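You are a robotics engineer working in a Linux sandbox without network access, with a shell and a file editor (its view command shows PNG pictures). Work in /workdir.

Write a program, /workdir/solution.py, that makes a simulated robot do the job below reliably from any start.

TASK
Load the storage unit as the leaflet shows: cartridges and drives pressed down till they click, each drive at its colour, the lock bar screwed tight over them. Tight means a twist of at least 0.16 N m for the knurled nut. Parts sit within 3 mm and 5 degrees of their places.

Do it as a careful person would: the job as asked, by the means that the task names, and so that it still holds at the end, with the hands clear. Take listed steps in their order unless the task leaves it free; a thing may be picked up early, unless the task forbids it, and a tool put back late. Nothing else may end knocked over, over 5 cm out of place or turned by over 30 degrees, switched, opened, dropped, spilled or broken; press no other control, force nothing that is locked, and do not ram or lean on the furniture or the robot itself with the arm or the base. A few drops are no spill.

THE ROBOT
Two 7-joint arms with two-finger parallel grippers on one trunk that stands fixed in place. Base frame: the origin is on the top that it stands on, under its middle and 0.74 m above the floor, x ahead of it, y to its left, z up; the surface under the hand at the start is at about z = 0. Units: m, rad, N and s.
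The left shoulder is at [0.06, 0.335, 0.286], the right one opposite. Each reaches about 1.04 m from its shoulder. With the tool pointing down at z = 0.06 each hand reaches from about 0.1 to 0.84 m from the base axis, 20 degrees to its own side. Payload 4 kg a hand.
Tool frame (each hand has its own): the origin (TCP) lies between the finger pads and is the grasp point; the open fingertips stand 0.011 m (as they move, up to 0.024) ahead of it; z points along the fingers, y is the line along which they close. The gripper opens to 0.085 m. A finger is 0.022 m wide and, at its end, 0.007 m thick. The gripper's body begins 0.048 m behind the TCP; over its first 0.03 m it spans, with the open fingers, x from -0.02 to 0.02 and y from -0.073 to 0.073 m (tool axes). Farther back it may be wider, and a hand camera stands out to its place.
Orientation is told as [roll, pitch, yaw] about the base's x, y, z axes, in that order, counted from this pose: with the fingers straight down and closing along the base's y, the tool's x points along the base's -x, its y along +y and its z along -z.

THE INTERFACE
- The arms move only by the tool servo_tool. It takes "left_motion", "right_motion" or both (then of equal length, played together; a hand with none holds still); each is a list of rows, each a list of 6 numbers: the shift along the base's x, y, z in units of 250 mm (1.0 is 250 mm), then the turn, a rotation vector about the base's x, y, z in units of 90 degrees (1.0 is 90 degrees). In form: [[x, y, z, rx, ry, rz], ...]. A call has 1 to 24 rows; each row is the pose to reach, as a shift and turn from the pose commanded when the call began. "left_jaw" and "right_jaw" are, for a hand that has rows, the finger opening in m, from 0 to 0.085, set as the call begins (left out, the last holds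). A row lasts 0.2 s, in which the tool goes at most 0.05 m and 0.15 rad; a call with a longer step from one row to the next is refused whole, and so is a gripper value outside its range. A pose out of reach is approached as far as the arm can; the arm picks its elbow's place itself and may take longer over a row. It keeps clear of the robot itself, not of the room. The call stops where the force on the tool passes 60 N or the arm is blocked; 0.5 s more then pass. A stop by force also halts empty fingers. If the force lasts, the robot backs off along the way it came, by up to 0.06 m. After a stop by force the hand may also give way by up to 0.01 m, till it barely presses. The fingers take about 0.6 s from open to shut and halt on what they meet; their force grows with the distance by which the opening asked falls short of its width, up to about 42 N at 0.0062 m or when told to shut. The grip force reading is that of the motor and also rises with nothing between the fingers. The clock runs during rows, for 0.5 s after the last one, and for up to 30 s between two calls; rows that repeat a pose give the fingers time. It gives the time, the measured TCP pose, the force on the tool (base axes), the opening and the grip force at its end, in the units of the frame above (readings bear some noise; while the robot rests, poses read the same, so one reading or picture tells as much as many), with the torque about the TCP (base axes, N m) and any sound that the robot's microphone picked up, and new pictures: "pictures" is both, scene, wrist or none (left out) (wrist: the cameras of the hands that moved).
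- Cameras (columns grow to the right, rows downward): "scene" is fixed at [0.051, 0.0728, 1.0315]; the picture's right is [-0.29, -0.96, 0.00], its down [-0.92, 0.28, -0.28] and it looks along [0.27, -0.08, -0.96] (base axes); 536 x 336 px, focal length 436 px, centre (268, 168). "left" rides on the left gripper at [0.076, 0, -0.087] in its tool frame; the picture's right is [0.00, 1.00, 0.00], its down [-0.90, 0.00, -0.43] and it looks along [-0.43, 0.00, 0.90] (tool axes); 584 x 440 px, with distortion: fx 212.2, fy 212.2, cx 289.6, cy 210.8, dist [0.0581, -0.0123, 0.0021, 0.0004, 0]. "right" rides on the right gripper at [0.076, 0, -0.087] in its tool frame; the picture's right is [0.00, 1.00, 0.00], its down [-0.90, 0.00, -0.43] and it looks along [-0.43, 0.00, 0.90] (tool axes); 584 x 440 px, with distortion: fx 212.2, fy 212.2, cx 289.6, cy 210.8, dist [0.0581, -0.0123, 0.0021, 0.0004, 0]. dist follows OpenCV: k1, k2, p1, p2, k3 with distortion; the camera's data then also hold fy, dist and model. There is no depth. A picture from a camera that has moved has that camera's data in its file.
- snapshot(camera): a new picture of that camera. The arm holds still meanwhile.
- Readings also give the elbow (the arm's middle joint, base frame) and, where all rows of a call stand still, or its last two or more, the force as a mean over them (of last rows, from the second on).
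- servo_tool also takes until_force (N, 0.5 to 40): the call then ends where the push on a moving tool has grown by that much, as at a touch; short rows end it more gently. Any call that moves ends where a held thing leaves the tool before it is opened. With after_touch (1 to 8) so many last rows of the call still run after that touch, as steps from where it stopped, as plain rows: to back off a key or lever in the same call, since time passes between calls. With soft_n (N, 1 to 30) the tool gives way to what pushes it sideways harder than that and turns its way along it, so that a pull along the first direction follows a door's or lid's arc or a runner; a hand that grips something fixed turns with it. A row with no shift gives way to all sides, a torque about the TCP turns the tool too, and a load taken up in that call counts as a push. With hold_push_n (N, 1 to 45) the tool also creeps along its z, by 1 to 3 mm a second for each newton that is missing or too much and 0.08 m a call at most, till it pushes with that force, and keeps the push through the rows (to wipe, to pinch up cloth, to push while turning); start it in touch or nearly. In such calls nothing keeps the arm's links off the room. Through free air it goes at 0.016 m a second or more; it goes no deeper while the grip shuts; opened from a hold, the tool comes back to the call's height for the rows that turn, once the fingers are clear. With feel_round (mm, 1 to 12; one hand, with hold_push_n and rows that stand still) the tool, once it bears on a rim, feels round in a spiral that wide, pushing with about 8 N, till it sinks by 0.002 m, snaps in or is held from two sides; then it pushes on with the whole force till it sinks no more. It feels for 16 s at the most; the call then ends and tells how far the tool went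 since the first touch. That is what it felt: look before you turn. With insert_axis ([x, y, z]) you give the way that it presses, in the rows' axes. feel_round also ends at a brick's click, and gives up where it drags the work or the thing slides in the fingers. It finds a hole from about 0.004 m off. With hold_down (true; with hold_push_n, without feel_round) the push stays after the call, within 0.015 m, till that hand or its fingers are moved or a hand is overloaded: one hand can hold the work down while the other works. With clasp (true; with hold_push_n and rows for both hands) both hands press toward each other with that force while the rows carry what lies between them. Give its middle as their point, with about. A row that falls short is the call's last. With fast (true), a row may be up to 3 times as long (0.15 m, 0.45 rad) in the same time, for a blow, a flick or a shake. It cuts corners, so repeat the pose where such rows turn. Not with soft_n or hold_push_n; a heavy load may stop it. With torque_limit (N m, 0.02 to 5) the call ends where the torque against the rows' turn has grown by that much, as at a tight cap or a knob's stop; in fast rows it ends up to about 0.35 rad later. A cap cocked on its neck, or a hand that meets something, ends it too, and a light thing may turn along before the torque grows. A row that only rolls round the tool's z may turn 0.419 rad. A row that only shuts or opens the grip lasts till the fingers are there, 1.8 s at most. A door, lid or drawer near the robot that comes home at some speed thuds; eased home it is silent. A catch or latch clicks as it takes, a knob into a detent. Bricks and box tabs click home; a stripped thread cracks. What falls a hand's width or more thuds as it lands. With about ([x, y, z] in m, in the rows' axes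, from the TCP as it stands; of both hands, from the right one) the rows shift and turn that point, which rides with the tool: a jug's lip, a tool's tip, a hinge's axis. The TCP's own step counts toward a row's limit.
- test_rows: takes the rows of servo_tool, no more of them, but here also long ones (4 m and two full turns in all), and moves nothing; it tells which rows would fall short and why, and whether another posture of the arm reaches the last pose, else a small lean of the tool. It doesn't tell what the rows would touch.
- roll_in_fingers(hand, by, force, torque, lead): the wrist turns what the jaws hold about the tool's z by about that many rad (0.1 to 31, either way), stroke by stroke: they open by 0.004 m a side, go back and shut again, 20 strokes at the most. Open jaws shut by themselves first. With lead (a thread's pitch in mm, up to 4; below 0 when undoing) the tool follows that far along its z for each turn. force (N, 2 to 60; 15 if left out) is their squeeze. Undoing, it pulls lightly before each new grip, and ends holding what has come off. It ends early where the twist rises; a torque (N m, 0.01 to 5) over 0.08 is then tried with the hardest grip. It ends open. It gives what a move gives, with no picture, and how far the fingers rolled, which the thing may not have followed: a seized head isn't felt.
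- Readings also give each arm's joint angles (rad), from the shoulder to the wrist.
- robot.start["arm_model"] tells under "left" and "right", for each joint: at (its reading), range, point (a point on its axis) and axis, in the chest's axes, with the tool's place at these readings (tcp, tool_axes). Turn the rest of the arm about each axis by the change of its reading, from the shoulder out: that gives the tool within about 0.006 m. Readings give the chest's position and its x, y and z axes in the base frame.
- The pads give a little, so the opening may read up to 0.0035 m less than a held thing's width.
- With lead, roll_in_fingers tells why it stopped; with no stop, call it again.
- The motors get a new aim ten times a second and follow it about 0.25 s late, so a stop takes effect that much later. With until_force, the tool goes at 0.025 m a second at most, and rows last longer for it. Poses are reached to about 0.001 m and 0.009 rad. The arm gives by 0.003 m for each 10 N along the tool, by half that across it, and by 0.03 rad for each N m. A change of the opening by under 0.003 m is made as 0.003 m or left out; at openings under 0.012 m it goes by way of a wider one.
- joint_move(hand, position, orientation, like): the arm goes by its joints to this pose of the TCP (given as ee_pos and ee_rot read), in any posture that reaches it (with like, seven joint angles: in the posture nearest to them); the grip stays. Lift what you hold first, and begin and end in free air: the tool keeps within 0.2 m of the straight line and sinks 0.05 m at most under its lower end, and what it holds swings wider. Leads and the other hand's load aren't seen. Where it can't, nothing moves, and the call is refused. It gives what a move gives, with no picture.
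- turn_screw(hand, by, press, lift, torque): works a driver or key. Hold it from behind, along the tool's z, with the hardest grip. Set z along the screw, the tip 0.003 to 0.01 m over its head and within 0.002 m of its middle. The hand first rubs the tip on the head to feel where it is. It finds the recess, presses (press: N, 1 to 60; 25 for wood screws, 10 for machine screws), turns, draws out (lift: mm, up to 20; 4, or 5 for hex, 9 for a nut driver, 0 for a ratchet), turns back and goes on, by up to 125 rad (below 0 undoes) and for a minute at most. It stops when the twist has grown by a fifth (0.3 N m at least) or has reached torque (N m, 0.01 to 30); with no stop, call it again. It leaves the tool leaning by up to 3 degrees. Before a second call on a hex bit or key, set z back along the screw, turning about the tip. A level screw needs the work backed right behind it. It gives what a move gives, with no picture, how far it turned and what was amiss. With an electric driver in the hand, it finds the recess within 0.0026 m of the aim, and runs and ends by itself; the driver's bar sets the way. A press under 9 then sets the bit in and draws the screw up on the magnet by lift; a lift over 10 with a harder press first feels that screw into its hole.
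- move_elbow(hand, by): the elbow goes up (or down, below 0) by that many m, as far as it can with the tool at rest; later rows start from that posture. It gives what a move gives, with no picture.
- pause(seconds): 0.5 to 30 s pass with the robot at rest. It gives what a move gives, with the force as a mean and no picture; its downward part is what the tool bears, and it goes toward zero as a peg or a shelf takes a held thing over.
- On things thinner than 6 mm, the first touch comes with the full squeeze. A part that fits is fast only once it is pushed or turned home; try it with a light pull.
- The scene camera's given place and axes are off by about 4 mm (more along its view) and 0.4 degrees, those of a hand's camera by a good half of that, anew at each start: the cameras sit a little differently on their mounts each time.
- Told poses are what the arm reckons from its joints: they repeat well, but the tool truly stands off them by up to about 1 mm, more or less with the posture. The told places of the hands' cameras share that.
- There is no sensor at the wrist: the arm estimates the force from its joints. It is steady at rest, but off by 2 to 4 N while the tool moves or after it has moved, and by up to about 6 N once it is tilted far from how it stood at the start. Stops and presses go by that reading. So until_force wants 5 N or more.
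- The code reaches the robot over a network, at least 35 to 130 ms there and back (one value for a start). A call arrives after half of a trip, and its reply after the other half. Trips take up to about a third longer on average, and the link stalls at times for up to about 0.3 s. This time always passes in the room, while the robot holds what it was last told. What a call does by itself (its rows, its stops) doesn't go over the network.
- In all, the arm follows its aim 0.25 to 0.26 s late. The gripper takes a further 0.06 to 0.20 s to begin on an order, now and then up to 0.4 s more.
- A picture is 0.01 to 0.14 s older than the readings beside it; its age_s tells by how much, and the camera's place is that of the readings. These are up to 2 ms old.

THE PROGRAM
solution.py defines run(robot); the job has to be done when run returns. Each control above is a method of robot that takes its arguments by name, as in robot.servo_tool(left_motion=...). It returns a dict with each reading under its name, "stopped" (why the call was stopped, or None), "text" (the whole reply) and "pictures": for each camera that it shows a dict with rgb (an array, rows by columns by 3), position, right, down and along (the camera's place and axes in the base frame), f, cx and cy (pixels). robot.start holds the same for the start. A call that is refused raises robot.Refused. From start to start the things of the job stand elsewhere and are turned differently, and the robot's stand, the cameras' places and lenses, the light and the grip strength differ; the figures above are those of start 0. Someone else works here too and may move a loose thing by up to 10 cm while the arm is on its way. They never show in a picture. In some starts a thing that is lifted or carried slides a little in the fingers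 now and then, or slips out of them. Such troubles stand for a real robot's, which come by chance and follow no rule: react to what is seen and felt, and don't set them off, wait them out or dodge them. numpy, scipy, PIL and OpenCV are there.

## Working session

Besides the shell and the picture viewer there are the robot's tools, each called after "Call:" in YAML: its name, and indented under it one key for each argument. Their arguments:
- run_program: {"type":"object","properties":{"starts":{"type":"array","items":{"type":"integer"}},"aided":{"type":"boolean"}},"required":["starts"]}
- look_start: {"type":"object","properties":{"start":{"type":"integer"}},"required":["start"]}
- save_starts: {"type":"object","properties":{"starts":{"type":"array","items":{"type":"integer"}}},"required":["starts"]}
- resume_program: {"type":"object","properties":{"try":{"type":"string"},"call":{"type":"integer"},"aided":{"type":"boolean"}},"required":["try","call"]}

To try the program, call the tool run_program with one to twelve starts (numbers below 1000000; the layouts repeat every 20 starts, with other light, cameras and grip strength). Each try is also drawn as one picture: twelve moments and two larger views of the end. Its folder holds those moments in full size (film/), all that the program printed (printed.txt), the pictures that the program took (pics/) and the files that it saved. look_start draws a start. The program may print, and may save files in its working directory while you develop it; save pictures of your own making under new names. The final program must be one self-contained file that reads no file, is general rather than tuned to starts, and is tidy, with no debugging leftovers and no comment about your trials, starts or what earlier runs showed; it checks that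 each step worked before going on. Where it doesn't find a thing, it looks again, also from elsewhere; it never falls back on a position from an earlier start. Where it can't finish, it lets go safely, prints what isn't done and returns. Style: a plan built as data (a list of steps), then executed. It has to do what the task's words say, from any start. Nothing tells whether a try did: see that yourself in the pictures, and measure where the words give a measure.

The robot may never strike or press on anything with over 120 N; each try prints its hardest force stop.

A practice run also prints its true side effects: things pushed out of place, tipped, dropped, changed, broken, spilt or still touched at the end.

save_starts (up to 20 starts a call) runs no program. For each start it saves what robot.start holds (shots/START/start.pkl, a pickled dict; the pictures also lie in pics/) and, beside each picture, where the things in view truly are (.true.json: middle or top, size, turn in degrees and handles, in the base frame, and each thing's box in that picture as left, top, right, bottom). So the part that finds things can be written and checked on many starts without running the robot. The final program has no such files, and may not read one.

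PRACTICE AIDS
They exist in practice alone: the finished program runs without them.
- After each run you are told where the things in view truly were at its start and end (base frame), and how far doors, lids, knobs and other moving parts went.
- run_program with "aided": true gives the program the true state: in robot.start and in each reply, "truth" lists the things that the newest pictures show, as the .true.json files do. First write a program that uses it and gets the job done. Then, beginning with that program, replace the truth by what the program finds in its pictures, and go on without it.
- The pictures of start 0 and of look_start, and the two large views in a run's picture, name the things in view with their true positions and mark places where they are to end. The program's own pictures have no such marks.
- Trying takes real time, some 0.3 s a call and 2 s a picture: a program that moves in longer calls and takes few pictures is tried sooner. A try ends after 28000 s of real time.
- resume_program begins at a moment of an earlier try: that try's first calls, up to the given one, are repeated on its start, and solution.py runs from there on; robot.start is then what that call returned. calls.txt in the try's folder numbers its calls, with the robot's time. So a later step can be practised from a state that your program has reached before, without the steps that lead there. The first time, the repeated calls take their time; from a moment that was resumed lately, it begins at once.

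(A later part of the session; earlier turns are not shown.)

```bash
cd /workdir && cat src/h_work.py
```

```text
# ---------------------------------------------------------------- the work

Step = namedtuple("Step", "part place joint")
# A joint's entry and inside are the heights of the part's foot where it meets the case, and once it is in.
Joint = namedtuple("Joint", "entry inside fasten")
TOUCH, ENTER, PRESSES = 8, 13, (30, 40)     # N
TWIST = 0.3                                 # N m
IN_HAND = np.array([6 * MM, 0.1 * MM, 6 * MM, 0.002, 0.15, 0.002])
SLID_OFF = 7.5 * MM                         # a part that goes farther aside while feeling has missed its place
ATTEMPTS = 8


class Hands:
    """Takes, carries, fits and fastens the parts."""

    def __init__(self, bench):
        self.bench = bench
        self.arm = None     # the arm at work
        self.part = None    # what it holds
        self.grip = None
        self.felt_amiss = False     # the fingers have found that the part at hand isn't in its place

    @property
    def held(self):
        return self.arm.tool @ inverse(self.grip.tool)

    @property
    def height(self):
        """Of the held part's foot, in the case's frame."""
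        return (inverse(self.bench.case) @ self.held)[2, 3]

    def holding(self):
        """Tells whether the fingers still hold their part; if not, it is noted as missing."""
        if self.part and self.arm.gap < self.grip.width - 6 * MM:
            self.bench.failures[self.part, self.grip.kind[0] // 2] += 1
            self.bench.lose(self.part, self.arm.tool[:3, 3])
            self.part = None
        return self.part is not None

    def check_hold(self):
        if not self.holding():
            raise Trouble("it slipped out of the fingers")

    def carry(self, tool, step=0.03):
        try:
            self.arm.go(tool, step)
        finally:
            self.check_hold()

    def approach(self, step):
        """Chooses a move and brings the hand over the part, till fresh pictures bear the move out."""
        bench, name, shape = self.bench, step.part, SHAPES[step.part]
        for _ in range(4):
            bench.locate(name)
            move = next((m for m in moves(bench, name, step.place) if bench.enter(m.arm, m.poses)), None)
            if move is None:
                bench.pass_over(name)
                raise Trouble("there is no way to take it as it lies")
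            arm, grip, planned = move.arm, move.grip, bench.loose[name]
            log('move', name, arm.side, move.purpose, (move.goal[:3, 3], lean(move.goal)) if move.purpose != 'fit' else '', grip.kind, grip.merit, grip.opening, grip.tool[:3, 3] * 1e3, 'lift', move.poses[2][2, 3])
            views = [arm.look(jaw=FULL_OPENING)]
            arm.go(self.hover(name, grip))
            views.append(arm.look())
            if floor_under(bench.middle(name)[None], [(SHAPES["case"], bench.case)]).any():
                on_case = inverse(bench.case) @ planned
                bench.track_case(views)
                bench.loose[name] = bench.case @ on_case
            bench.refresh(views, bench.near(bench.middle(name)))
            if name in bench.loose and not differ(shape, bench.loose[name], planned, 8 * MM, 10):
                bench.loose[name] = shape.like(bench.loose[name], planned)
                hand = gripper_points(grip.opening, grip.width)
                if clearance(hand, bench.loose[name] @ grip.tool, bench.things(name))[0] > LEAST_ROOM / 2:
                    return move
        raise Trouble("the pictures of it don't agree")

    def hover(self, name, grip):
        """The pose over a grip in which the open hand is well above the part and its neighbours."""
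        tool = drawn_back(self.bench.loose[name] @ grip.tool)
        poses = [shifted(tool, lift * EZ) for lift in np.arange(0, 0.265, 0.01)]
        room = clearance(gripper_points(FULL_OPENING, grip.width), poses, self.bench.things(), 0.015)
        top = apply(self.bench.loose[name], SHAPES[name].corners())[:, 2].max()
        return next((T for T, r in zip(poses, room) if r > 0.012 and T[2, 3] > top + 0.04), poses[-1])

    def reach(self, name, arm, grip):
        """Lowers the fingers to a grip. Tells whether they got there."""
        tool = self.bench.loose[name] @ grip.tool
        arm.settle(raised(drawn_back(tool), arm.tool[2, 3]), jaw=grip.opening)
        met = arm.touch(drawn_back(tool), TOUCH) or arm.touch(tool, TOUCH)
        log('reach', met, (arm.tool[:3, 3] - tool[:3, 3]) * 1e3)
        return not met or apart(arm.tool, tool)[0] < 2 * MM

    def take(self, name, arm, grip):
        reached = self.reach(name, arm, grip)
        if reached:
            arm.jaw(grip.width - 10 * MM)
        log('gap', arm.gap * 1e3, grip.width * 1e3)
        if not reached or not -5 * MM < arm.gap - grip.width < 3 * MM:
            arm.jaw(grip.opening)
            self.bench.failures[name, grip.kind[0] // 2] += 2
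            self.bench.lose(name, self.bench.middle(name))
            arm.go(drawn_back(arm.tool), 0.01)
            raise Trouble("the fingers didn't close on it" if reached else "the fingers met something")
        self.arm, self.part, self.grip = arm, name, grip
        del self.bench.loose[name]

    def shove(self, name, move):
        """Pushes a part along with the fingers. Where it ends up has to be seen."""
        arm, shift = move.arm, (move.poses[3] - move.poses[2])[:3, 3]
        reached = self.reach(name, arm, move.grip)
        self.bench.lose(name, apply(move.goal, SHAPES[name].middle))
        if reached:
            arm.touch(shifted(arm.tool, shift), TOUCH)
            log('shoved', shift * 1e3, (arm.tool - move.poses[2])[:3, 3] * 1e3)
            arm.go(shifted(arm.tool, -5 * MM * unit(shift)))
        arm.go(drawn_back(arm.tool), 0.01)
        if not reached:
            raise Trouble("the fingers met something")

    def bring_over(self, goal):
        poses = route(SHAPES[self.part], self.grip, self.arm.tool, goal @ self.grip.tool, self.bench.things())
        if poses is None:
            raise Trouble("its way is barred")
        self.carry(drawn_back(self.arm.tool), 0.01)
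        self.carry(poses[1])
        self.carry(poses[2])

    def slides(self):
        """Poses to which the held part may have slid or turned between the pads."""
        closing = self.arm.tool[:3, 1]
        aside = unit(np.cross(closing, EZ))
        down = np.cross(closing, aside)
        pads, pivot = apply(self.arm.tool, PAD + fingertip(self.grip.width) * EZ), apply(self.arm.tool, 8 * MM * EZ)
        yield self.held
        for a, b, pitch in itertools.product((-8, 0, 8), range(-7, 43, 7), (-0.4, -0.2, 0, 0.2, 0.4)):
            T = twisted(self.held, np.r_[(a * aside + b * down) * MM, pitch * closing], pivot)
            if clearance(pads, np.eye(4), [(SHAPES[self.part], T)])[0] < 0:
                yield T

    def measure_hold(self, view):
        """Fits the held part to a picture, since it may have turned or slid in the fingers."""
        shape, things, axes = SHAPES[self.part], self.bench.things(), self.arm.tool[:3, :3]
        best = fit([view], shape, self.held, things, IN_HAND, axes)
        if best[1] < 0.8:
            slid = best_fit([view], shape, self.slides(), things, IN_HAND, axes=axes)
            best = slid if slid[1] > best[1] + 0.1 else best
        log('hold', self.part, (inverse(self.arm.tool) @ best[0] - inverse(self.grip.tool))[:3, 3] * 1e3, np.degrees(axes.T @ rotation_between(self.held, best[0])), best[1])
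        if best[1] > 0.4:
            self.grip = self.grip._replace(tool=inverse(best[0]) @ self.arm.tool)

    def release(self):
        """Opens the fingers and lifts them off the part."""
        self.part = None
        self.arm.jaw(self.grip.opening)
        self.arm.go(drawn_back(self.arm.tool), 0.01)

    def set_down(self, goal):
        name = self.part
        self.bring_over(goal)
        self.measure_hold(self.arm.look())
        self.carry(raised(goal @ self.grip.tool, self.arm.tool[2, 3]))
        self.carry(raised(goal @ self.grip.tool, min(self.arm.tool[2, 3], (goal @ self.grip.tool)[2, 3] + 0.04)))
        self.arm.touch(shifted(goal @ self.grip.tool, -0.01 * EZ), TOUCH - 2)
        self.check_hold()
        log('set down', (self.held[:3, 3] - goal[:3, 3]) * 1e3)
        self.release()
        self.bench.loose[name] = goal

    def aim(self, step, place):
        """Holds the part just over its place, by pictures that show both the part and the case."""
        bench, arm = self.bench, self.arm
        for looks in range(6):
            view = arm.look()
            self.measure_hold(view)
            bench.loose[self.part] = self.held
            try:
                bench.track_case([view])
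            finally:
                del bench.loose[self.part]
            target = raised(bench.case @ place, step.joint.entry + 8 * MM) @ self.grip.tool
            inside = raised(bench.case @ place, step.joint.inside) @ self.grip.tool
            hand = gripper_points(self.grip.opening, self.grip.width)
            if lean(inside) < 180 - MOST_LEAN or clearance(hand, inside, bench.things())[0] < 0:
                raise Trouble("it has turned too far in the fingers")
            distance, degrees = apart(arm.tool, target)
            log('aim', distance * 1e3, degrees)
            if degrees > 5 or np.linalg.norm((arm.tool - target)[:2, 3]) > 5 * MM:
                self.bring_over(bench.case @ place)
                continue
            self.carry(raised(target, arm.tool[2, 3]))
            try:
                arm.settle(target)
            finally:
                self.check_hold()
            if looks and distance < 1.5 * MM and degrees < 1.5:
                return

    def insert(self, step, goal):
        bench, arm = self.bench, self.arm
        place = inverse(bench.case) @ goal
        self.bring_over(goal)
        for _ in range(3):
            self.aim(step, place)
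            over, bottom = arm.tool, shifted(bench.case @ place, -3 * MM * EZ) @ self.grip.tool
            arm.touch(bottom, ENTER)
            log('lowered', (inverse(bench.case) @ self.held)[:3, 3] * 1e3, arm.sounds)
            met = arm.tool
            # A nut drops so little onto its stud that its height can't tell: it is always felt on.
            if self.holding() and (self.height > step.joint.inside or step.part in NUTS):
                arm.servo([arm.tool] * 3, hold_push_n=10, feel_round=3, insert_axis=[0, 0, -1])
                arm.touch(pose(np.r_[arm.tool[:2, 3], bottom[2, 3]], arm.tool[:3, :3]), TOUCH)
                log('felt', (inverse(bench.case) @ self.held)[:3, 3] * 1e3, (arm.tool - met)[:3, 3] * 1e3, arm.sounds)
            self.check_hold()
            if self.height < step.joint.inside and np.linalg.norm((arm.tool - met)[:2, 3]) < SLID_OFF:
                bench.fitted[step.part] = raised(step.place, self.height)
                return self.release()
            self.carry(raised(arm.tool, over[2, 3]), 0.01)
        raise Trouble("it doesn't go in")

    def place(self, step):
        """Brings a loose part into its place, by way of a free spot if it can't be taken straight."""
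        for _ in range(5):
            move = self.approach(step)
            if move.purpose == "shove":
                self.shove(step.part, move)
                continue
            self.take(step.part, move.arm, move.grip)
            if move.purpose == "fit":
                self.felt_amiss = False
                return self.insert(step, move.goal)
            self.set_down(move.goal)
        raise Trouble("it doesn't stay upright")

    def stand_over(self, step, arms):
        """Brings the first of the arms that reaches it over a part in the case, and looks at the case from there."""
        bench, top = self.bench, step.place[:3, 3] + SHAPES[step.part].high[2] * EZ
        for arm in arms:
            work = bench.case @ tool_down(top, arm.sign * 90)
            if bench.enter(arm, [raised(work), work]):
                arm.go(shifted(work, 0.06 * EZ), jaw=FULL_OPENING)
                bench.track_case([arm.look()])
                return arm
        raise Trouble("no hand reaches its place")

    def press(self, step, forces=PRESSES):
        """Presses a part down with the shut fingertips, harder if it hasn't clicked, and feels its height."""
        bench = self.bench
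        arm = self.stand_over(step, bench.nearest_arms(apply(bench.case, step.place[:3, 3])))
        above = tool_down((SHAPES[step.part].high[2] + fingertip(0)) * EZ, arm.sign * 90)
        home = bench.case @ step.place @ above
        arm.jaw(0)
        self.felt_amiss = arm.gap > 6 * MM
        if self.felt_amiss:
            arm.jaw(FULL_OPENING)
            raise Trouble("the fingers met something over its place")
        arm.settle(shifted(bench.case @ bench.fitted[step.part] @ above, 8 * MM * EZ))
        for force in forces:
            arm.touch(shifted(home, -0.025 * EZ), force)
            short = arm.tool[2, 3] - home[2, 3]
            log('pressed', force, short * 1e3, [a.sounds for a in bench.arms])
            arm.go(shifted(arm.tool, 0.02 * EZ))
            self.felt_amiss = short < -5 * MM
            if self.felt_amiss or short < 3 * MM and any("snap" in each.sounds for each in bench.arms):
                break
        if abs(short) > 3 * MM:
            raise Trouble("it hasn't gone home")

    def seat(self, step):
        """Makes sure that the bar lies on the posts' shoulders."""
        self.press(step, [ENTER])

    def screw(self, step):
        """Rolls a nut down its stud till the twist is reached and a second try doesn't turn it on."""
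        bench, width = self.bench, 2 * SHAPES[step.part].high[0]
        arm = self.stand_over(step, bench.arms)
        work = bench.case @ step.place @ tool_down((5 * MM + fingertip(width)) * EZ, arm.sign * 90)
        arm.settle(shifted(work, 0.02 * EZ), jaw=width + 12 * MM)
        if arm.touch(work, TOUCH):
            raise Trouble("the fingers met something")
        sunk, stops = 0, 0
        while stops < 2 and sunk < STUD_TOP - step.place[2, 3] + 1 * MM:
            arm.settle(raised(arm.tool, work[2, 3]))
            reply = arm.call(arm.robot.roll_in_fingers, hand=arm.side, by=15, torque=TWIST, lead=THREAD_PITCH)
            log('roll', reply.get("fingers rolled"), reply["stopped"], (arm.tool - work)[:3, 3] * 1e3, reply[arm.side + "_joint angles"], reply[arm.side + "_ft_torque"], arm.sounds)
            rolled, tight = reply["fingers rolled"], "rose to the torque" in reply["text"]
            if rolled < 1 and not tight:
                raise Trouble("the fingers don't find it on its stud")
            sunk += rolled / (2 * np.pi) * THREAD_PITCH * MM
            stops = 1 + stops * (rolled < 0.5) if tight else 0
        arm.go(drawn_back(arm.tool), 0.01)
        if stops < 2 or sunk < min((bench.fitted[step.part] - step.place)[2, 3] - 2.5 * MM, 3 * MM):
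            raise Trouble("it isn't tight on the bar")

    def let_go(self):
        """Puts down whatever is held, on a free spot if it can, and lifts the hands."""
        bench = self.bench
        if self.holding():
            name, arm, shape = self.part, self.arm, SHAPES[self.part]
            resting = max(restings(shape, [self.grip]), key=lambda r: r[0], default=(0, 0, np.eye(4)))[2]
            spots = np.array(bench.free_spots(name, arm.tool[:3, 3])) + 4 * MM * EZ
            for goal in set_downs(bench, arm, name, self.grip, resting, spots):
                poses = route(shape, self.grip, arm.tool, goal @ self.grip.tool, bench.things())
                if poses and arm.can_follow(poses):
                    with contextlib.suppress(Trouble):
                        self.set_down(goal)
                    break
        if self.holding():
            with contextlib.suppress(Trouble):
                for height in np.arange(self.arm.tool[2, 3] - 0.02, -0.02, -0.02):
                    if self.arm.touch(pose(np.r_[self.arm.tool[:2, 3], height], self.arm.tool[:3, :3]), TOUCH):
                        break
            bench.lose(self.part, self.arm.tool[:3, 3])
            self.release()
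        for arm in bench.arms:
            arm.rise()

    def take_stock(self, step):
        """Looks whether a part is in its place after all, or no longer."""
        bench = self.bench
        if step.part in bench.fitted:
            bench.lose(step.part, apply(bench.case, step.place[:3, 3]))
        views = bench.regain_case()
        if step.part in bench.lost and not self.felt_amiss:
            height = bench.height_in_place(step.part, step.place, views, wary=True)
            if height is not None and step.place[2, 3] + height < step.joint.inside:
                bench.fitted[step.part] = shifted(step.place, height * EZ)
                del bench.lost[step.part]

    def withdraw(self):
        """Lets go and parks both hands, as far as that can be done."""
        for action in (self.let_go, *(arm.park for arm in self.bench.arms)):
            try:
                action()
            except Trouble as trouble:
                print(f"withdrawing: {trouble}")

    def carry_out(self, step):
        """Does one step, looking again and trying again after each trouble. Tells whether it is done."""
        for arm in self.bench.arms:
            arm.sounds = ""
        self.felt_amiss = False
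        for attempt in range(ATTEMPTS):
            try:
                if attempt:
                    self.let_go()
                    self.take_stock(step)
                if step.part not in self.bench.fitted:
                    self.place(step)
                step.joint.fasten(self, step)
                self.bench.fitted[step.part] = step.place
                return True
            except Trouble as trouble:
                print(f"{step.part}: {trouble}")
        return False


PLUGGED = Joint(CASE_TOP, CASE_TOP - 0.04, Hands.press)
LAID = Joint(STUD_TOP, SHOULDER + 4 * MM, Hands.seat)
SCREWED = Joint(STUD_TOP, STUD_TOP + 0.5 * MM, Hands.screw)


def make_plan(bay_colours):
    """The leaflet's steps in their order, with each part's place in the case's frame."""
    plugs = [*CARTRIDGE_BAYS.items(), *zip(bay_colours, DRIVE_BAYS)]
    return [*(Step(name, pose((0, y * MM, SEAT)), PLUGGED) for name, y in plugs),
            Step("bar", pose((0, 0, SHOULDER)), LAID),
            *(Step(name, pose((0, y * MM, SHOULDER + BAR_HEIGHT)), SCREWED) for name, y in zip(NUTS, POSTS))]


def survey(bench):
    """Finds everything on the table. Gives the colours of the drive bays."""
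    for _ in range(3):
        try:
            views = bench.survey_case()
            colours = bench.bay_colours()
            bench.survey_parts(views)
            return colours
        except Trouble as trouble:
            print(f"survey: {trouble}")
    raise Trouble("the case can't be made out")


def amiss(bench, steps):
    """The parts of these steps that a last look doesn't show in their places."""
    views = bench.regain_case()
    heights = [bench.height_in_place(step.part, step.place, views) for step in steps]
    return [step.part for step, height in zip(steps, heights) if height is None or abs(height) > 3 * MM]


def run(robot):
    warnings.filterwarnings("ignore", "Gimbal lock")
    hands = Hands(Bench(robot))
    undone = ["the whole job"]
    try:
        plan = make_plan(survey(hands.bench))
        done = list(itertools.takewhile(hands.carry_out, plan))
        undone = [step.part for step in plan[len(done):]]
        hands.let_go()
        undone = amiss(hands.bench, plan[:len(done)]) + undone
    except Trouble as trouble:
        print(f"stopped: {trouble}")
    hands.withdraw()
    print("Not done: " + ", ".join(undone) if undone else "Done: every part is in its place and the nuts are tight.")
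```

```bash
cd /workdir && cat src/g_moves.py src/f_bench.py
```

```text
# ---------------------------------------------------------------- choosing a move

Move = namedtuple("Move", "purpose arm grip goal poses")
CARRY_ROOM = 12 * MM
SAG = 15 * MM               # how far a part may slide down in the fingers and still clear everything
UPRIGHT_MERIT = 0.45
CROSSING = 0.22             # how far a hand may go over to the other side
LONGEST_SHOVE = 0.12
PUSH_GAP, RAKE_GAP = 12 * MM, 2.5 * MM      # between the fingers and the part when a shove begins
MOST_TURN = 160             # degrees; nearer to a half turn it is unsure which way round the hand would go


def strain(arm, tool):
    """A rough cost of a pose for an arm: 0 in front of its shoulder with the camera toward the other arm."""
    if arm.sign * tool[1, 3] < -CROSSING or not (arm.joints.spans(tool) and arm.joints.spans(raised(tool))):
        return np.inf
    easy = tool_down(arm.joints.shoulder + 0.3 * EX, arm.sign * 90)
    return 0.5 * np.linalg.norm((tool - easy)[:2, 3]) + apart(tool, easy)[1] / 1000


def best_of_each_kind(grips):
    return list({grip.kind: grip for grip in reversed(grips)}.values())


def route(shape, grip, start, end, things):
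    """Tool poses that lift a part, carry it as low as is clear and lower it; None if the way is barred."""
    hand = gripper_points(grip.opening, grip.width)
    upward = (clearance(hand, path_through(way_down(T), 0.015, 1)[:-1], things).min() for T in (start, end))
    if apart(start, end)[1] > MOST_TURN or min(upward) < 0:
        return None
    load = np.vstack([hand, apply(inverse(grip.tool), shape.hull())])
    for height in np.arange(max(start[2, 3], end[2, 3]) + 0.02, 0.42, 0.015):
        lifted, over = raised(drawn_back(start), height), raised(end, height)
        across = [lifted] + path_through([lifted, over], 0.012, 0.1)
        if clearance(load, across, things, 2 * CARRY_ROOM).min() > CARRY_ROOM:
            return [start, shifted(lifted, SAG * EZ), shifted(over, SAG * EZ), end]
    return None


def restings(shape, grips):
    """The ways to put a part down with these grips: merit, grip and pose, but for its yaw. A nut rights itself."""
    for index, group in itertools.groupby(sorted(grips, key=lambda g: g.kind), key=lambda g: g.kind[0]):
        group = list(group)
        for quarter, askew in itertools.product(range(4), (0, 25, -25) if shape.round else (0,)):
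            level = turn(EY, 90 * quarter) @ shape.pinches[index][0][:3, :3].T
            T = pose(axes=turn(EY, askew) @ level)
            T = shifted(T, -lowest(shape, T) * EZ)
            stable = shape.round or any(abs(level[2] @ rest[2]) > 0.9 for rest in shape.rests)
            if level[2, 2] > 0.9 or stable and not askew:
                steep = [grip for grip in group if 180 - lean(T @ grip.tool) <= MOST_LEAN]
                for grip in best_of_each_kind(with_room(steep, T, [(SHAPES["table"], np.eye(4))])):
                    yield grip.merit + UPRIGHT_MERIT * T[2, 2] - abs(askew) / 250, grip, T


def set_downs(bench, arm, name, grip, resting, spots):
    """Poses in which a part so held can be put on the spots."""
    shape, things = SHAPES[name], bench.things(name)
    for spot in spots:
        goals = [pose(axes=turn(EZ, yaw)) @ resting for yaw in range(0, 360, 30)]
        goals = [shifted(T, spot - apply(T, shape.middle) * (1, 1, 0)) for T in goals]
        strains = np.array([strain(arm, T @ grip.tool) for T in goals])
        goals = np.array(goals)[np.argsort(strains)[:min(7, np.isfinite(strains).sum())]]
        hand_room = clearance(gripper_points(grip.opening, grip.width), goals @ grip.tool, things)
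        part_room = clearance(shape.hull(), goals, bench.things(name, "board", "table"))
        yield from goals[(hand_room > LEAST_ROOM) & (part_room > 8 * MM)][:4]


def direct_ways(bench, name, grips, place):
    """Arm, grip and goal for taking a part to its place in one go, best first."""
    shape, T, goal = SHAPES[name], bench.loose[name], bench.case @ place
    grips = [grip for grip in grips if -0.01 < grip.tool[2, 0] < 0.75 and grip.tool[2, 2] < 0]
    grips = best_of_each_kind(with_room(grips, goal, bench.things(name)))
    ways = [(strain(arm, T @ grip.tool) + 2 * strain(arm, goal @ flip @ grip.tool) - grip.merit, arm, grip, goal @ flip)
            for arm in bench.arms for grip in grips for flip in shape.flips if flip[2, 2] > 0]
    return [way[1:] for way in sorted(ways, key=lambda w: w[0])[:40] if way[0] < np.inf]


def roundabout_ways(bench, name, grips, righting):
    """Arm, grip and goal for putting a part on a free spot; with `righting`, upright or a quarter turn nearer to it."""
    T, spots = bench.loose[name], bench.free_spots(name, bench.middle(name))
    ways = [(strain(arm, T @ grip.tool) - merit, arm, grip, resting)
            for merit, grip, resting in restings(SHAPES[name], grips)
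            if (resting[2, 2] > min(T[2, 2], 0) + 0.5) == righting for arm in bench.arms]
    for cost, arm, grip, resting in sorted(ways, key=lambda w: w[0])[:60]:
        if cost < np.inf and arm.joints.posture([raised(T @ grip.tool), T @ grip.tool]) is not None:
            for goal in set_downs(bench, arm, name, grip, resting, spots):
                yield arm, grip, goal


def carries(purpose, bench, name, ways):
    """The moves for those ways that are clear and in reach."""
    for arm, grip, goal in itertools.islice(ways, 120):
        poses = route(SHAPES[name], grip, bench.loose[name] @ grip.tool, goal @ grip.tool, bench.things(name))
        if poses:
            poses = [raised(poses[1]), *poses, raised(poses[-1])]
            if arm.joints.posture(poses) is not None:
                yield Move(purpose, arm, grip, goal, poses)


def slides_to_room(bench, name, grips):
    """Shifts along the floor after which more of the grips would have room, best first."""
    shape, T, things = SHAPES[name], bench.loose[name], bench.things(name)
    lifted, spots, rated = shifted(T, 2 * MM * EZ), bench.free_spots(name, bench.middle(name)), []
    least = min(0, clearance(shape.hull(), lifted, things)[0]) - 1 * MM
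    for way in spokes(24):
        shifts = np.outer(np.arange(0.01, 0.202, 0.005), way)
        free = clearance(shape.hull(), [shifted(lifted, shift) for shift in shifts], things) > least
        free &= floor_under(bench.middle(name) + shifts + 4 * MM * way, things) > lowest(shape, T) - 0.02
        options = []
        for shift in shifts[np.logical_and.accumulate(free)][::-6]:
            goal = shifted(T, shift)
            count = sum(any(strain(arm, goal @ grip.tool) < np.inf for arm in bench.arms)
                        for grip in with_room(grips, goal, things))
            aside = min(np.linalg.norm(bench.middle(name) + shift - spot) for spot in spots)
            if count:
                options.append((count / len(grips) - 3 * np.linalg.norm(shift) - aside, shift))
        rated += sorted(options, key=lambda o: -o[0])[:1]
    return [shift * min(1, LONGEST_SHOVE / np.linalg.norm(shift)) for _, shift in sorted(rated, key=lambda r: -r[0])]


def pushes(middle, hull, way, height):
    """Costs and poses for the shut fingers to stand behind a part, with their tips at a height."""
    for aside, yaw, pitch in itertools.product((0, 12, -12, 24, -24), range(0, 360, 30), (0, 20, -20, 40, -40)):
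        line = middle + aside * MM * np.cross(EZ, way)
        met = hull[(np.abs((hull - line) @ np.cross(EZ, way)) < 5 * MM) & (hull[:, 2] < height + 0.03)]
        if len(met):
            behind = line + (((met - line) @ way).min() - PUSH_GAP - 10 * MM) * way
            axes = swing(EX, way) @ turn(EZ, yaw) @ turn(EY, pitch) @ DOWN
            start = pose(np.r_[behind[:2], height + abs(pitch) / 5 * MM], axes) @ pose(-fingertip(0) * EZ)
            yield abs(aside) / 30 + abs(pitch) / 200 + 0.1 * (yaw % 90 > 0), start


def rakes(middle, hull, way):
    """Costs and poses for one finger of the open hand to lean over a part, with its tip behind the part's top."""
    for aside, yaw, slant, depth in itertools.product((0, 3, -3, 6, -6), (90, -90), (20, 28, 36, 44), (2.5, 7)):
        axes = swing(EX, way) @ turn(EY, slant)
        tip = np.r_[middle[:2], hull[:, 2].max() - depth * MM] + aside * MM * np.cross(EZ, way)
        pad = axes[:, 0]
        tip += (((hull[hull[:, 2] > tip[2]] - tip) @ pad).min() / (way @ pad) - RAKE_GAP) * way
        start = pose(tip + FULL_OPENING / 2 * pad, axes @ turn(EZ, yaw) @ DOWN) @ pose(-fingertip(FULL_OPENING) * EZ)
        yield abs(aside) / 30 + slant / 200 - depth / 10, start


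def shoves(bench, name, grips):
    """Moves in which the fingers push a part to where it can be gripped.

    The bar on its side is tipped over, and a nut in a nook is raked out.
    """
    shape, T, middle, things = SHAPES[name], bench.loose[name], bench.middle(name), bench.things(name)
    hull = apply(T, shape.hull())
    if grips:
        above_floor = with_room(grips, T, [(SHAPES["table"], pose(hull[:, 2].min() * EZ))])
        shifts, height = slides_to_room(bench, name, best_of_each_kind(above_floor)), hull[:, 2].min() + 4 * MM
    else:
        shifts, height = [s * 0.025 * unit(T[:3, 2] * (1, 1, 0)) for s in (1, -1)], hull[:, 2].max() - 6 * MM
    for raking, shift in itertools.product((False, True) if shape.round else (False,), shifts):
        way, opening, gap = unit(shift), FULL_OPENING * raking, RAKE_GAP if raking else PUSH_GAP
        stances = rakes(middle, hull, way) if raking else pushes(middle, hull, way, height)
        ways = [(cost + strain(arm, start) + strain(arm, shifted(start, shift)), arm, start)
                for cost, start in stances for arm in bench.arms]
        ways, hand = [w for w in sorted(ways, key=lambda w: w[0]) if w[0] < np.inf], gripper_points(opening, opening)
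        room = clearance(hand, [start for _, _, start in ways], things if raking else bench.things())
        for (_, arm, start), _ in itertools.islice(filter(lambda w: w[1] > LEAST_ROOM, zip(ways, room)), 25):
            poses = way_down(start) + way_down(shifted(start, shift + gap * way))[::-1]
            free = clearance(hand, path_through(poses, 0.01, 1), things).min() > LEAST_ROOM
            if free and arm.joints.posture(poses) is not None:
                yield Move("shove", arm, Grip(inverse(T) @ start, opening, opening, 0, None), shifted(T, shift), poses)


def moves(bench, name, place, detours=True):
    """The moves that bring a loose part on, best first. A detour must end where a better move can begin."""
    shape = SHAPES[name]
    T = bench.loose[name] = max((bench.loose[name] @ flip for flip in shape.flips), key=lambda F: round(F[2, 2], 3))
    for straight in (True, False):
        every = [grip._replace(merit=grip.merit - 0.3 * max(0, bench.failures[name, grip.kind[0] // 2] - 1))
                 for grip in grips_on(shape, T, straight)]
        grips = with_room(every, T, bench.things(name))
        yield from carries("fit", bench, name, direct_ways(bench, name, grips, place))
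    yield from carries("set down", bench, name, roundabout_ways(bench, name, grips, True))
    if detours:
        tried, later = [], copy.copy(bench)
        for move in carries("set down", bench, name, roundabout_ways(bench, name, grips, False)):
            if all(differ(shape, move.goal, goal, 0.03, 20) for goal in tried + [T]):
                tried.append(move.goal)
                later.loose = {**bench.loose, name: move.goal}
                if next(moves(later, name, place, False), None):
                    yield move
            if len(tried) > 8:
                break
        yield from shoves(bench, name, every)
# ---------------------------------------------------------------- the bench

CASE_SLACK = np.array([8 * MM, 8 * MM, 0.3 * MM, 1e-5, 1e-5, 0.15])
ALONG_Z = np.array([0.3 * MM, 0.3 * MM, 8 * MM, 0.005, 0.005, 0.002])
ZONES = [(0, -0.25), (0, 0.25), (-0.14, 0), (0.1, 0), (0, -0.5), (0, 0.48), (-0.16, -0.22), (-0.16, 0.22)]


def facing(point, yaw, height):
    """The pose, fingers down, from which the hand's camera has a point in the middle of its picture."""
    ahead = 0.475 * (height + 0.087 - point[2]) - 0.076
    return tool_down(np.r_[point[:2], height] - turn(EZ, yaw) @ (ahead, 0, 0), yaw)


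class Bench:
    """What is known to stand where, and the looking that keeps that knowledge true."""

    def __init__(self, robot):
        self.arms = [Arm(robot, "right"), Arm(robot, "left")]
        self.fixed = {"table": np.eye(4), "trunk": np.eye(4)}
        self.case = None
        self.loose = {}     # poses in the base frame
        self.fitted = {}    # poses in the case's frame
        self.lost = {}      # where each missing part was last
        self.sought = set()             # missing parts that have been looked for everywhere
        self.failures = Counter()       # of grips, by part and pair of faces

    def things(self, *but):
        poses = {**self.fixed, "case": self.case, **self.loose, **{n: self.case @ T for n, T in self.fitted.items()}}
        return [(SHAPES[name], T) for name, T in poses.items() if name not in but and T is not None]

    def middle(self, name):
        return apply(self.loose[name], SHAPES[name].middle)

    def nearest_arms(self, point):
        return sorted(self.arms, key=lambda arm: np.linalg.norm(arm.joints.shoulder - point))

    def enter(self, arm, poses):
        """Brings a hand to the first of some poses so that it can follow the others. Tells whether it could."""
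        posture = arm.joints.posture(poses)
        if posture is None:
            return False
        for other in self.arms:
            if other is not arm:
                other.park()
        return arm.swing_to(poses, posture)

    def look_from(self, arm, poses):
        """Pictures from those of the poses that are free and in reach."""
        views = []
        for T in poses:
            free = clearance(gripper_points(FULL_OPENING, 0), T, self.things())[0] >= 0.01
            if free and self.enter(arm, [raised(T), T]):
                arm.go(T, jaw=FULL_OPENING)
                views.append(arm.look())
        return views

    def look_around(self, point, arms=None):
        """Pictures of a place from three sides; from higher up while a tall part may be standing on others."""
        height = 0.28 if any(SHAPES[name].high[2] > 0.05 for name in self.lost) else 0.22
        for arm in arms or self.nearest_arms(point):
            views = self.look_from(arm, [facing(point, arm.sign * yaw, height) for yaw in (0, 90, 175)])
            if len(views) > 1:
                return views
        return []

    # the case

    def find_case(self, arm):
        """Looks for the case from high up. Gives the picture that shows it."""
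        for y in (-0.05, -0.2, 0.1):
            for view in self.look_from(arm, [facing(np.array([0.45, y, 0]), 0, 0.31)]):
                case, support = find_case([view])
                log('find_case', case[:3, 3], heading(case), support)
                if support > LEAST_SUPPORT:
                    self.case = pose(case[:3, 3] * (1, 1, 0), case[:3, :3])
                    return view
        raise Trouble("the case can't be found")

    def look_at_case(self, arms=None):
        return self.look_around(apply(self.case, CASE_TOP * EZ), arms)

    def survey_case(self):
        """Finds the case and the board, and measures each hand's camera on the case. Gives the pictures."""
        seen = []
        for arm in self.arms:
            first = self.find_case(arm)
            self.place_board(seen + [first])
            views = self.look_at_case([arm])
            self.case, support = calibrate(views + [first], self.case, [])
            log('calibrated', arm.side, self.case[:3, 3], heading(self.case), support, len(views), arm.camera.mount[:3, 3])
            if support < 0.7 or not views:
                raise Trouble(f"the {arm.side} hand's pictures of the case don't agree")
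            seen += views
        self.place_board(seen)
        return seen

    def place_board(self, views):
        starts = [pose(self.case[:3, 3] * (1, 1, 0) + x * EX) for x in np.arange(-0.1, 0.101, 0.02)]
        things = [(SHAPES["case"], self.case)]
        board, support = best_fit(views, SHAPES["board"], starts, things, RESTING, reaches=(8, 5, 3, 2))
        log('board', board[:3, 3], heading(board), support)
        if support < LEAST_SUPPORT / 2:
            raise Trouble("the board can't be made out")
        self.fixed.update(board=board, nests=board, walls=board, leaflet=board @ LEAFLET_ON_BOARD)
        for arm in self.arms:
            arm.joints.room = [(SHAPES[name], self.fixed[name]) for name in ("walls", "leaflet", "table")]

    def bay_colours(self):
        """Reads the labels on the case's front."""
        for arm, ahead in itertools.product(self.arms, (-0.04, -0.06)):
            for view in self.look_from(arm, [self.case @ tool_down((ahead, 0, 0.2), 0)]):
                self.track_case([view])
                order = read_labels(view, self.case, self.things())
                if order:
                    return order
        raise Trouble("the colours of the bays can't be read")

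    def track_case(self, views):
        """Fits the case anew, together with the parts in it, since it stands loose on the board."""
        whole = SHAPES["case"].joined([(SHAPES[name], T[:3, 3]) for name, T in self.fitted.items()])
        things = self.things("case", *self.fitted)
        case, support = fit(views, whole, self.case, things, CASE_SLACK)
        if support < 0.68:
            case, support = fit_case(views, whole, self.case, things, CASE_SLACK)
        log('case', (case[:3, 3] - self.case[:3, 3]) * 1e3, case[2, 3] * 1e3, heading(case), support)
        if support < LEAST_SUPPORT:
            raise Trouble("the case isn't where it was")
        self.case = case

    def regain_case(self):
        """Fresh pictures of the case, which is searched for if it has been moved."""
        try:
            views = self.look_at_case()
            self.track_case(views)
        except Trouble:
            self.find_case(self.arms[0])
            views = self.look_at_case()
            self.track_case(views)
        return views

    def height_in_place(self, name, place, views, wary=False):
        """How far above its place in the case a part stands; None if it isn't there.

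        With `wary` it is also searched for nearby, since in the mouth of its place it shows many of the same edges.
        """
        shape, things, goal = SHAPES[name], self.things(name), self.case @ place
        starts = [shifted(goal, lift * MM * EZ) for lift in (0, 5, 10, 15)]
        T, support = best_fit(views, shape, starts, things, ALONG_Z, reaches=(3, 2, 1.5, 1.5))
        if wary and LEAST_SUPPORT < support < GOOD_SUPPORT:
            rival = search(views, shape, things, self.floor_around(goal[:3, 3], 0.08), GOOD_SUPPORT)
            if rival is not None:
                T, support = best_fit(views, shape, [T, shape.like(rival, goal)], things, ALONG_Z, reaches=(1.5, 1.5))
        identity = Clues(views, shape, things).identity(T)
        log('in place', name, (T[:3, 3] - goal[:3, 3]) * 1e3, apart(T, goal)[1], support, identity)
        there = np.linalg.norm((T - goal)[:2, 3]) < 3 * MM and apart(T, goal)[1] < 8
        return T[2, 3] - goal[2, 3] if there and support > LEAST_SUPPORT and identity > -0.3 else None

    # the loose parts

    def zones(self):
        return [apply(self.fixed["board"], (x, y, 0)) for x, y in ZONES]

    def lose(self, name, point):
        self.loose.pop(name, None)
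        self.fitted.pop(name, None)
        self.sought.discard(name)
        self.lost[name] = point

    def pass_over(self, name):
        """A part that can't be taken is to be seen anew. If it has a loose twin, that one takes its turn."""
        twin = next((other for other in self.loose if other != name and SHAPES[other] is SHAPES[name]), name)
        self.loose[name], self.loose[twin] = self.loose[twin], self.loose[name]
        self.lose(twin, self.middle(twin))

    def floor_around(self, point, radius):
        """A grid of spots on which something may lie."""
        grid = np.arange(-radius, radius, 7 * MM) + CHANCE.uniform(0, 7 * MM)
        spots = np.stack(np.meshgrid(point[0] + grid, point[1] + grid, [0.0]), -1).reshape(-1, 3)
        spots[:, 2] = floor_under(spots, self.things())
        return spots[(spots[:, 2] < 0.16) & (spots[:, 0] > 0)]

    def search(self, name, views, point, radius, enough=GOOD_SUPPORT):
        """Searches some pictures for a part around a place. Tells whether it was found."""
        if name not in self.lost:
            self.lose(name, point)
        T = search(views, SHAPES[name], self.things(), self.floor_around(point, radius), enough) if views else None
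        if T is not None:
            self.loose[name] = T
            del self.lost[name]
        log('search', name, None if T is None else (self.middle(name), lean(T)))
        return T is not None

    def survey_parts(self, case_views):
        """Looks for every part where parts of its kind are laid out."""
        right, left, front = self.zones()[:3]
        for point, names in ((right, ("power", "fan", "bar")), (left, DRIVES), (front, NUTS)):
            views = case_views if point is front else self.look_around(point)
            for name in names:
                self.search(name, views, point, 0.4, enough=0.67)
            self.refresh(views, names)

    def look_for(self, name):
        """Looks for a missing part where it was last, and then everywhere else."""
        self.sought.add(name)
        last = self.lost[name] * (1, 1, 0)
        for point in [last] + sorted(self.zones(), key=lambda zone: np.linalg.norm(zone - last)):
            views = self.look_around(point)
            self.refresh(views, self.near(point))
            if self.search(name, views, point, 0.3):
                return self.refresh(views, self.near(self.middle(name)))
        if name in NUTS:
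            self.look_in_nooks(name)

    def look_in_nooks(self, name):
        """A nut hardly shows on the dark case: the nooks beside the posts are each looked into from close by."""
        nooks = apply(self.case, [(x * MM, y * MM, CASE_TOP) for x in (-28, 28) for y in POSTS])
        for nook in sorted(nooks, key=lambda nook: np.linalg.norm(nook - self.lost[name])):
            yaw = 175 if nook[0] > self.case[0, 3] else 0
            looks = (self.look_from(arm, [facing(nook, arm.sign * yaw, 0.19)]) for arm in self.nearest_arms(nook))
            if self.search(name, next(filter(None, looks), []), nook, 0.024):
                return

    def locate(self, name):
        """Makes sure that a part's place is known. Other missing parts are sought too, as they may be in the way."""
        for other in [*(self.lost.keys() - self.sought - {name}), name]:
            if other in self.lost:
                self.look_for(other)
        if name in self.lost:
            raise Trouble("it can't be found")

    def near(self, point):
        return [name for name in self.loose if np.linalg.norm((self.middle(name) - point)[:2]) < 0.17]

    def refresh(self, views, names):
        """Fits loose parts anew; one that the last picture of it doesn't bear out is searched for."""
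        for name in filter(self.loose.__contains__, names):
            shape, T, things = SHAPES[name], self.loose[name], self.things(name)
            shown = [view for view in views if len(view.edge_points(shape, T, things)[0]) > 0.15 * len(shape.edges)]
            if shown:
                sighting = refine(shown, shape, T, things)
                latest = fit(shown[-1:], shape, sighting.pose, things, FREE / 20, reaches=(2, 1.5))[1]
                log('refresh', name, len(shown), (apply(sighting.pose, shape.middle) - self.middle(name)) * 1e3, lean(sighting.pose), sighting.support, latest, sighting.flat)
                if min(sighting.support, latest) > LEAST_SUPPORT:
                    self.loose[name] = shape.like(sighting.pose, T)
                else:
                    self.search(name, shown[-1:], self.middle(name), 0.15)

    def free_spots(self, name, point):
        """A few places on the board with much room around them, nearer ones first."""
        grid = list(itertools.product(np.arange(-0.12, 0.121, 0.02), np.arange(-0.38, 0.381, 0.02), [BOARD_TOP]))
        spots = [pose(spot) for spot in apply(self.fixed["board"], grid)
                 if spot[0] > 0.2 and all(np.linalg.norm((spot - arm.joints.shoulder)[:2]) > 0.29 for arm in self.arms)]
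        room = clearance(8 * MM * EZ[None], spots, self.things(name, "table", "board"), 0.085)
        spots, chosen = np.array(spots)[:, :3, 3], []
        for spot in spots[np.argsort(0.08 * np.linalg.norm(spots - point, axis=1) - room)]:
            if len(chosen) < 4 and all(np.linalg.norm(spot - other) > 0.07 for other in chosen):
                chosen.append(spot)
        return chosen
```

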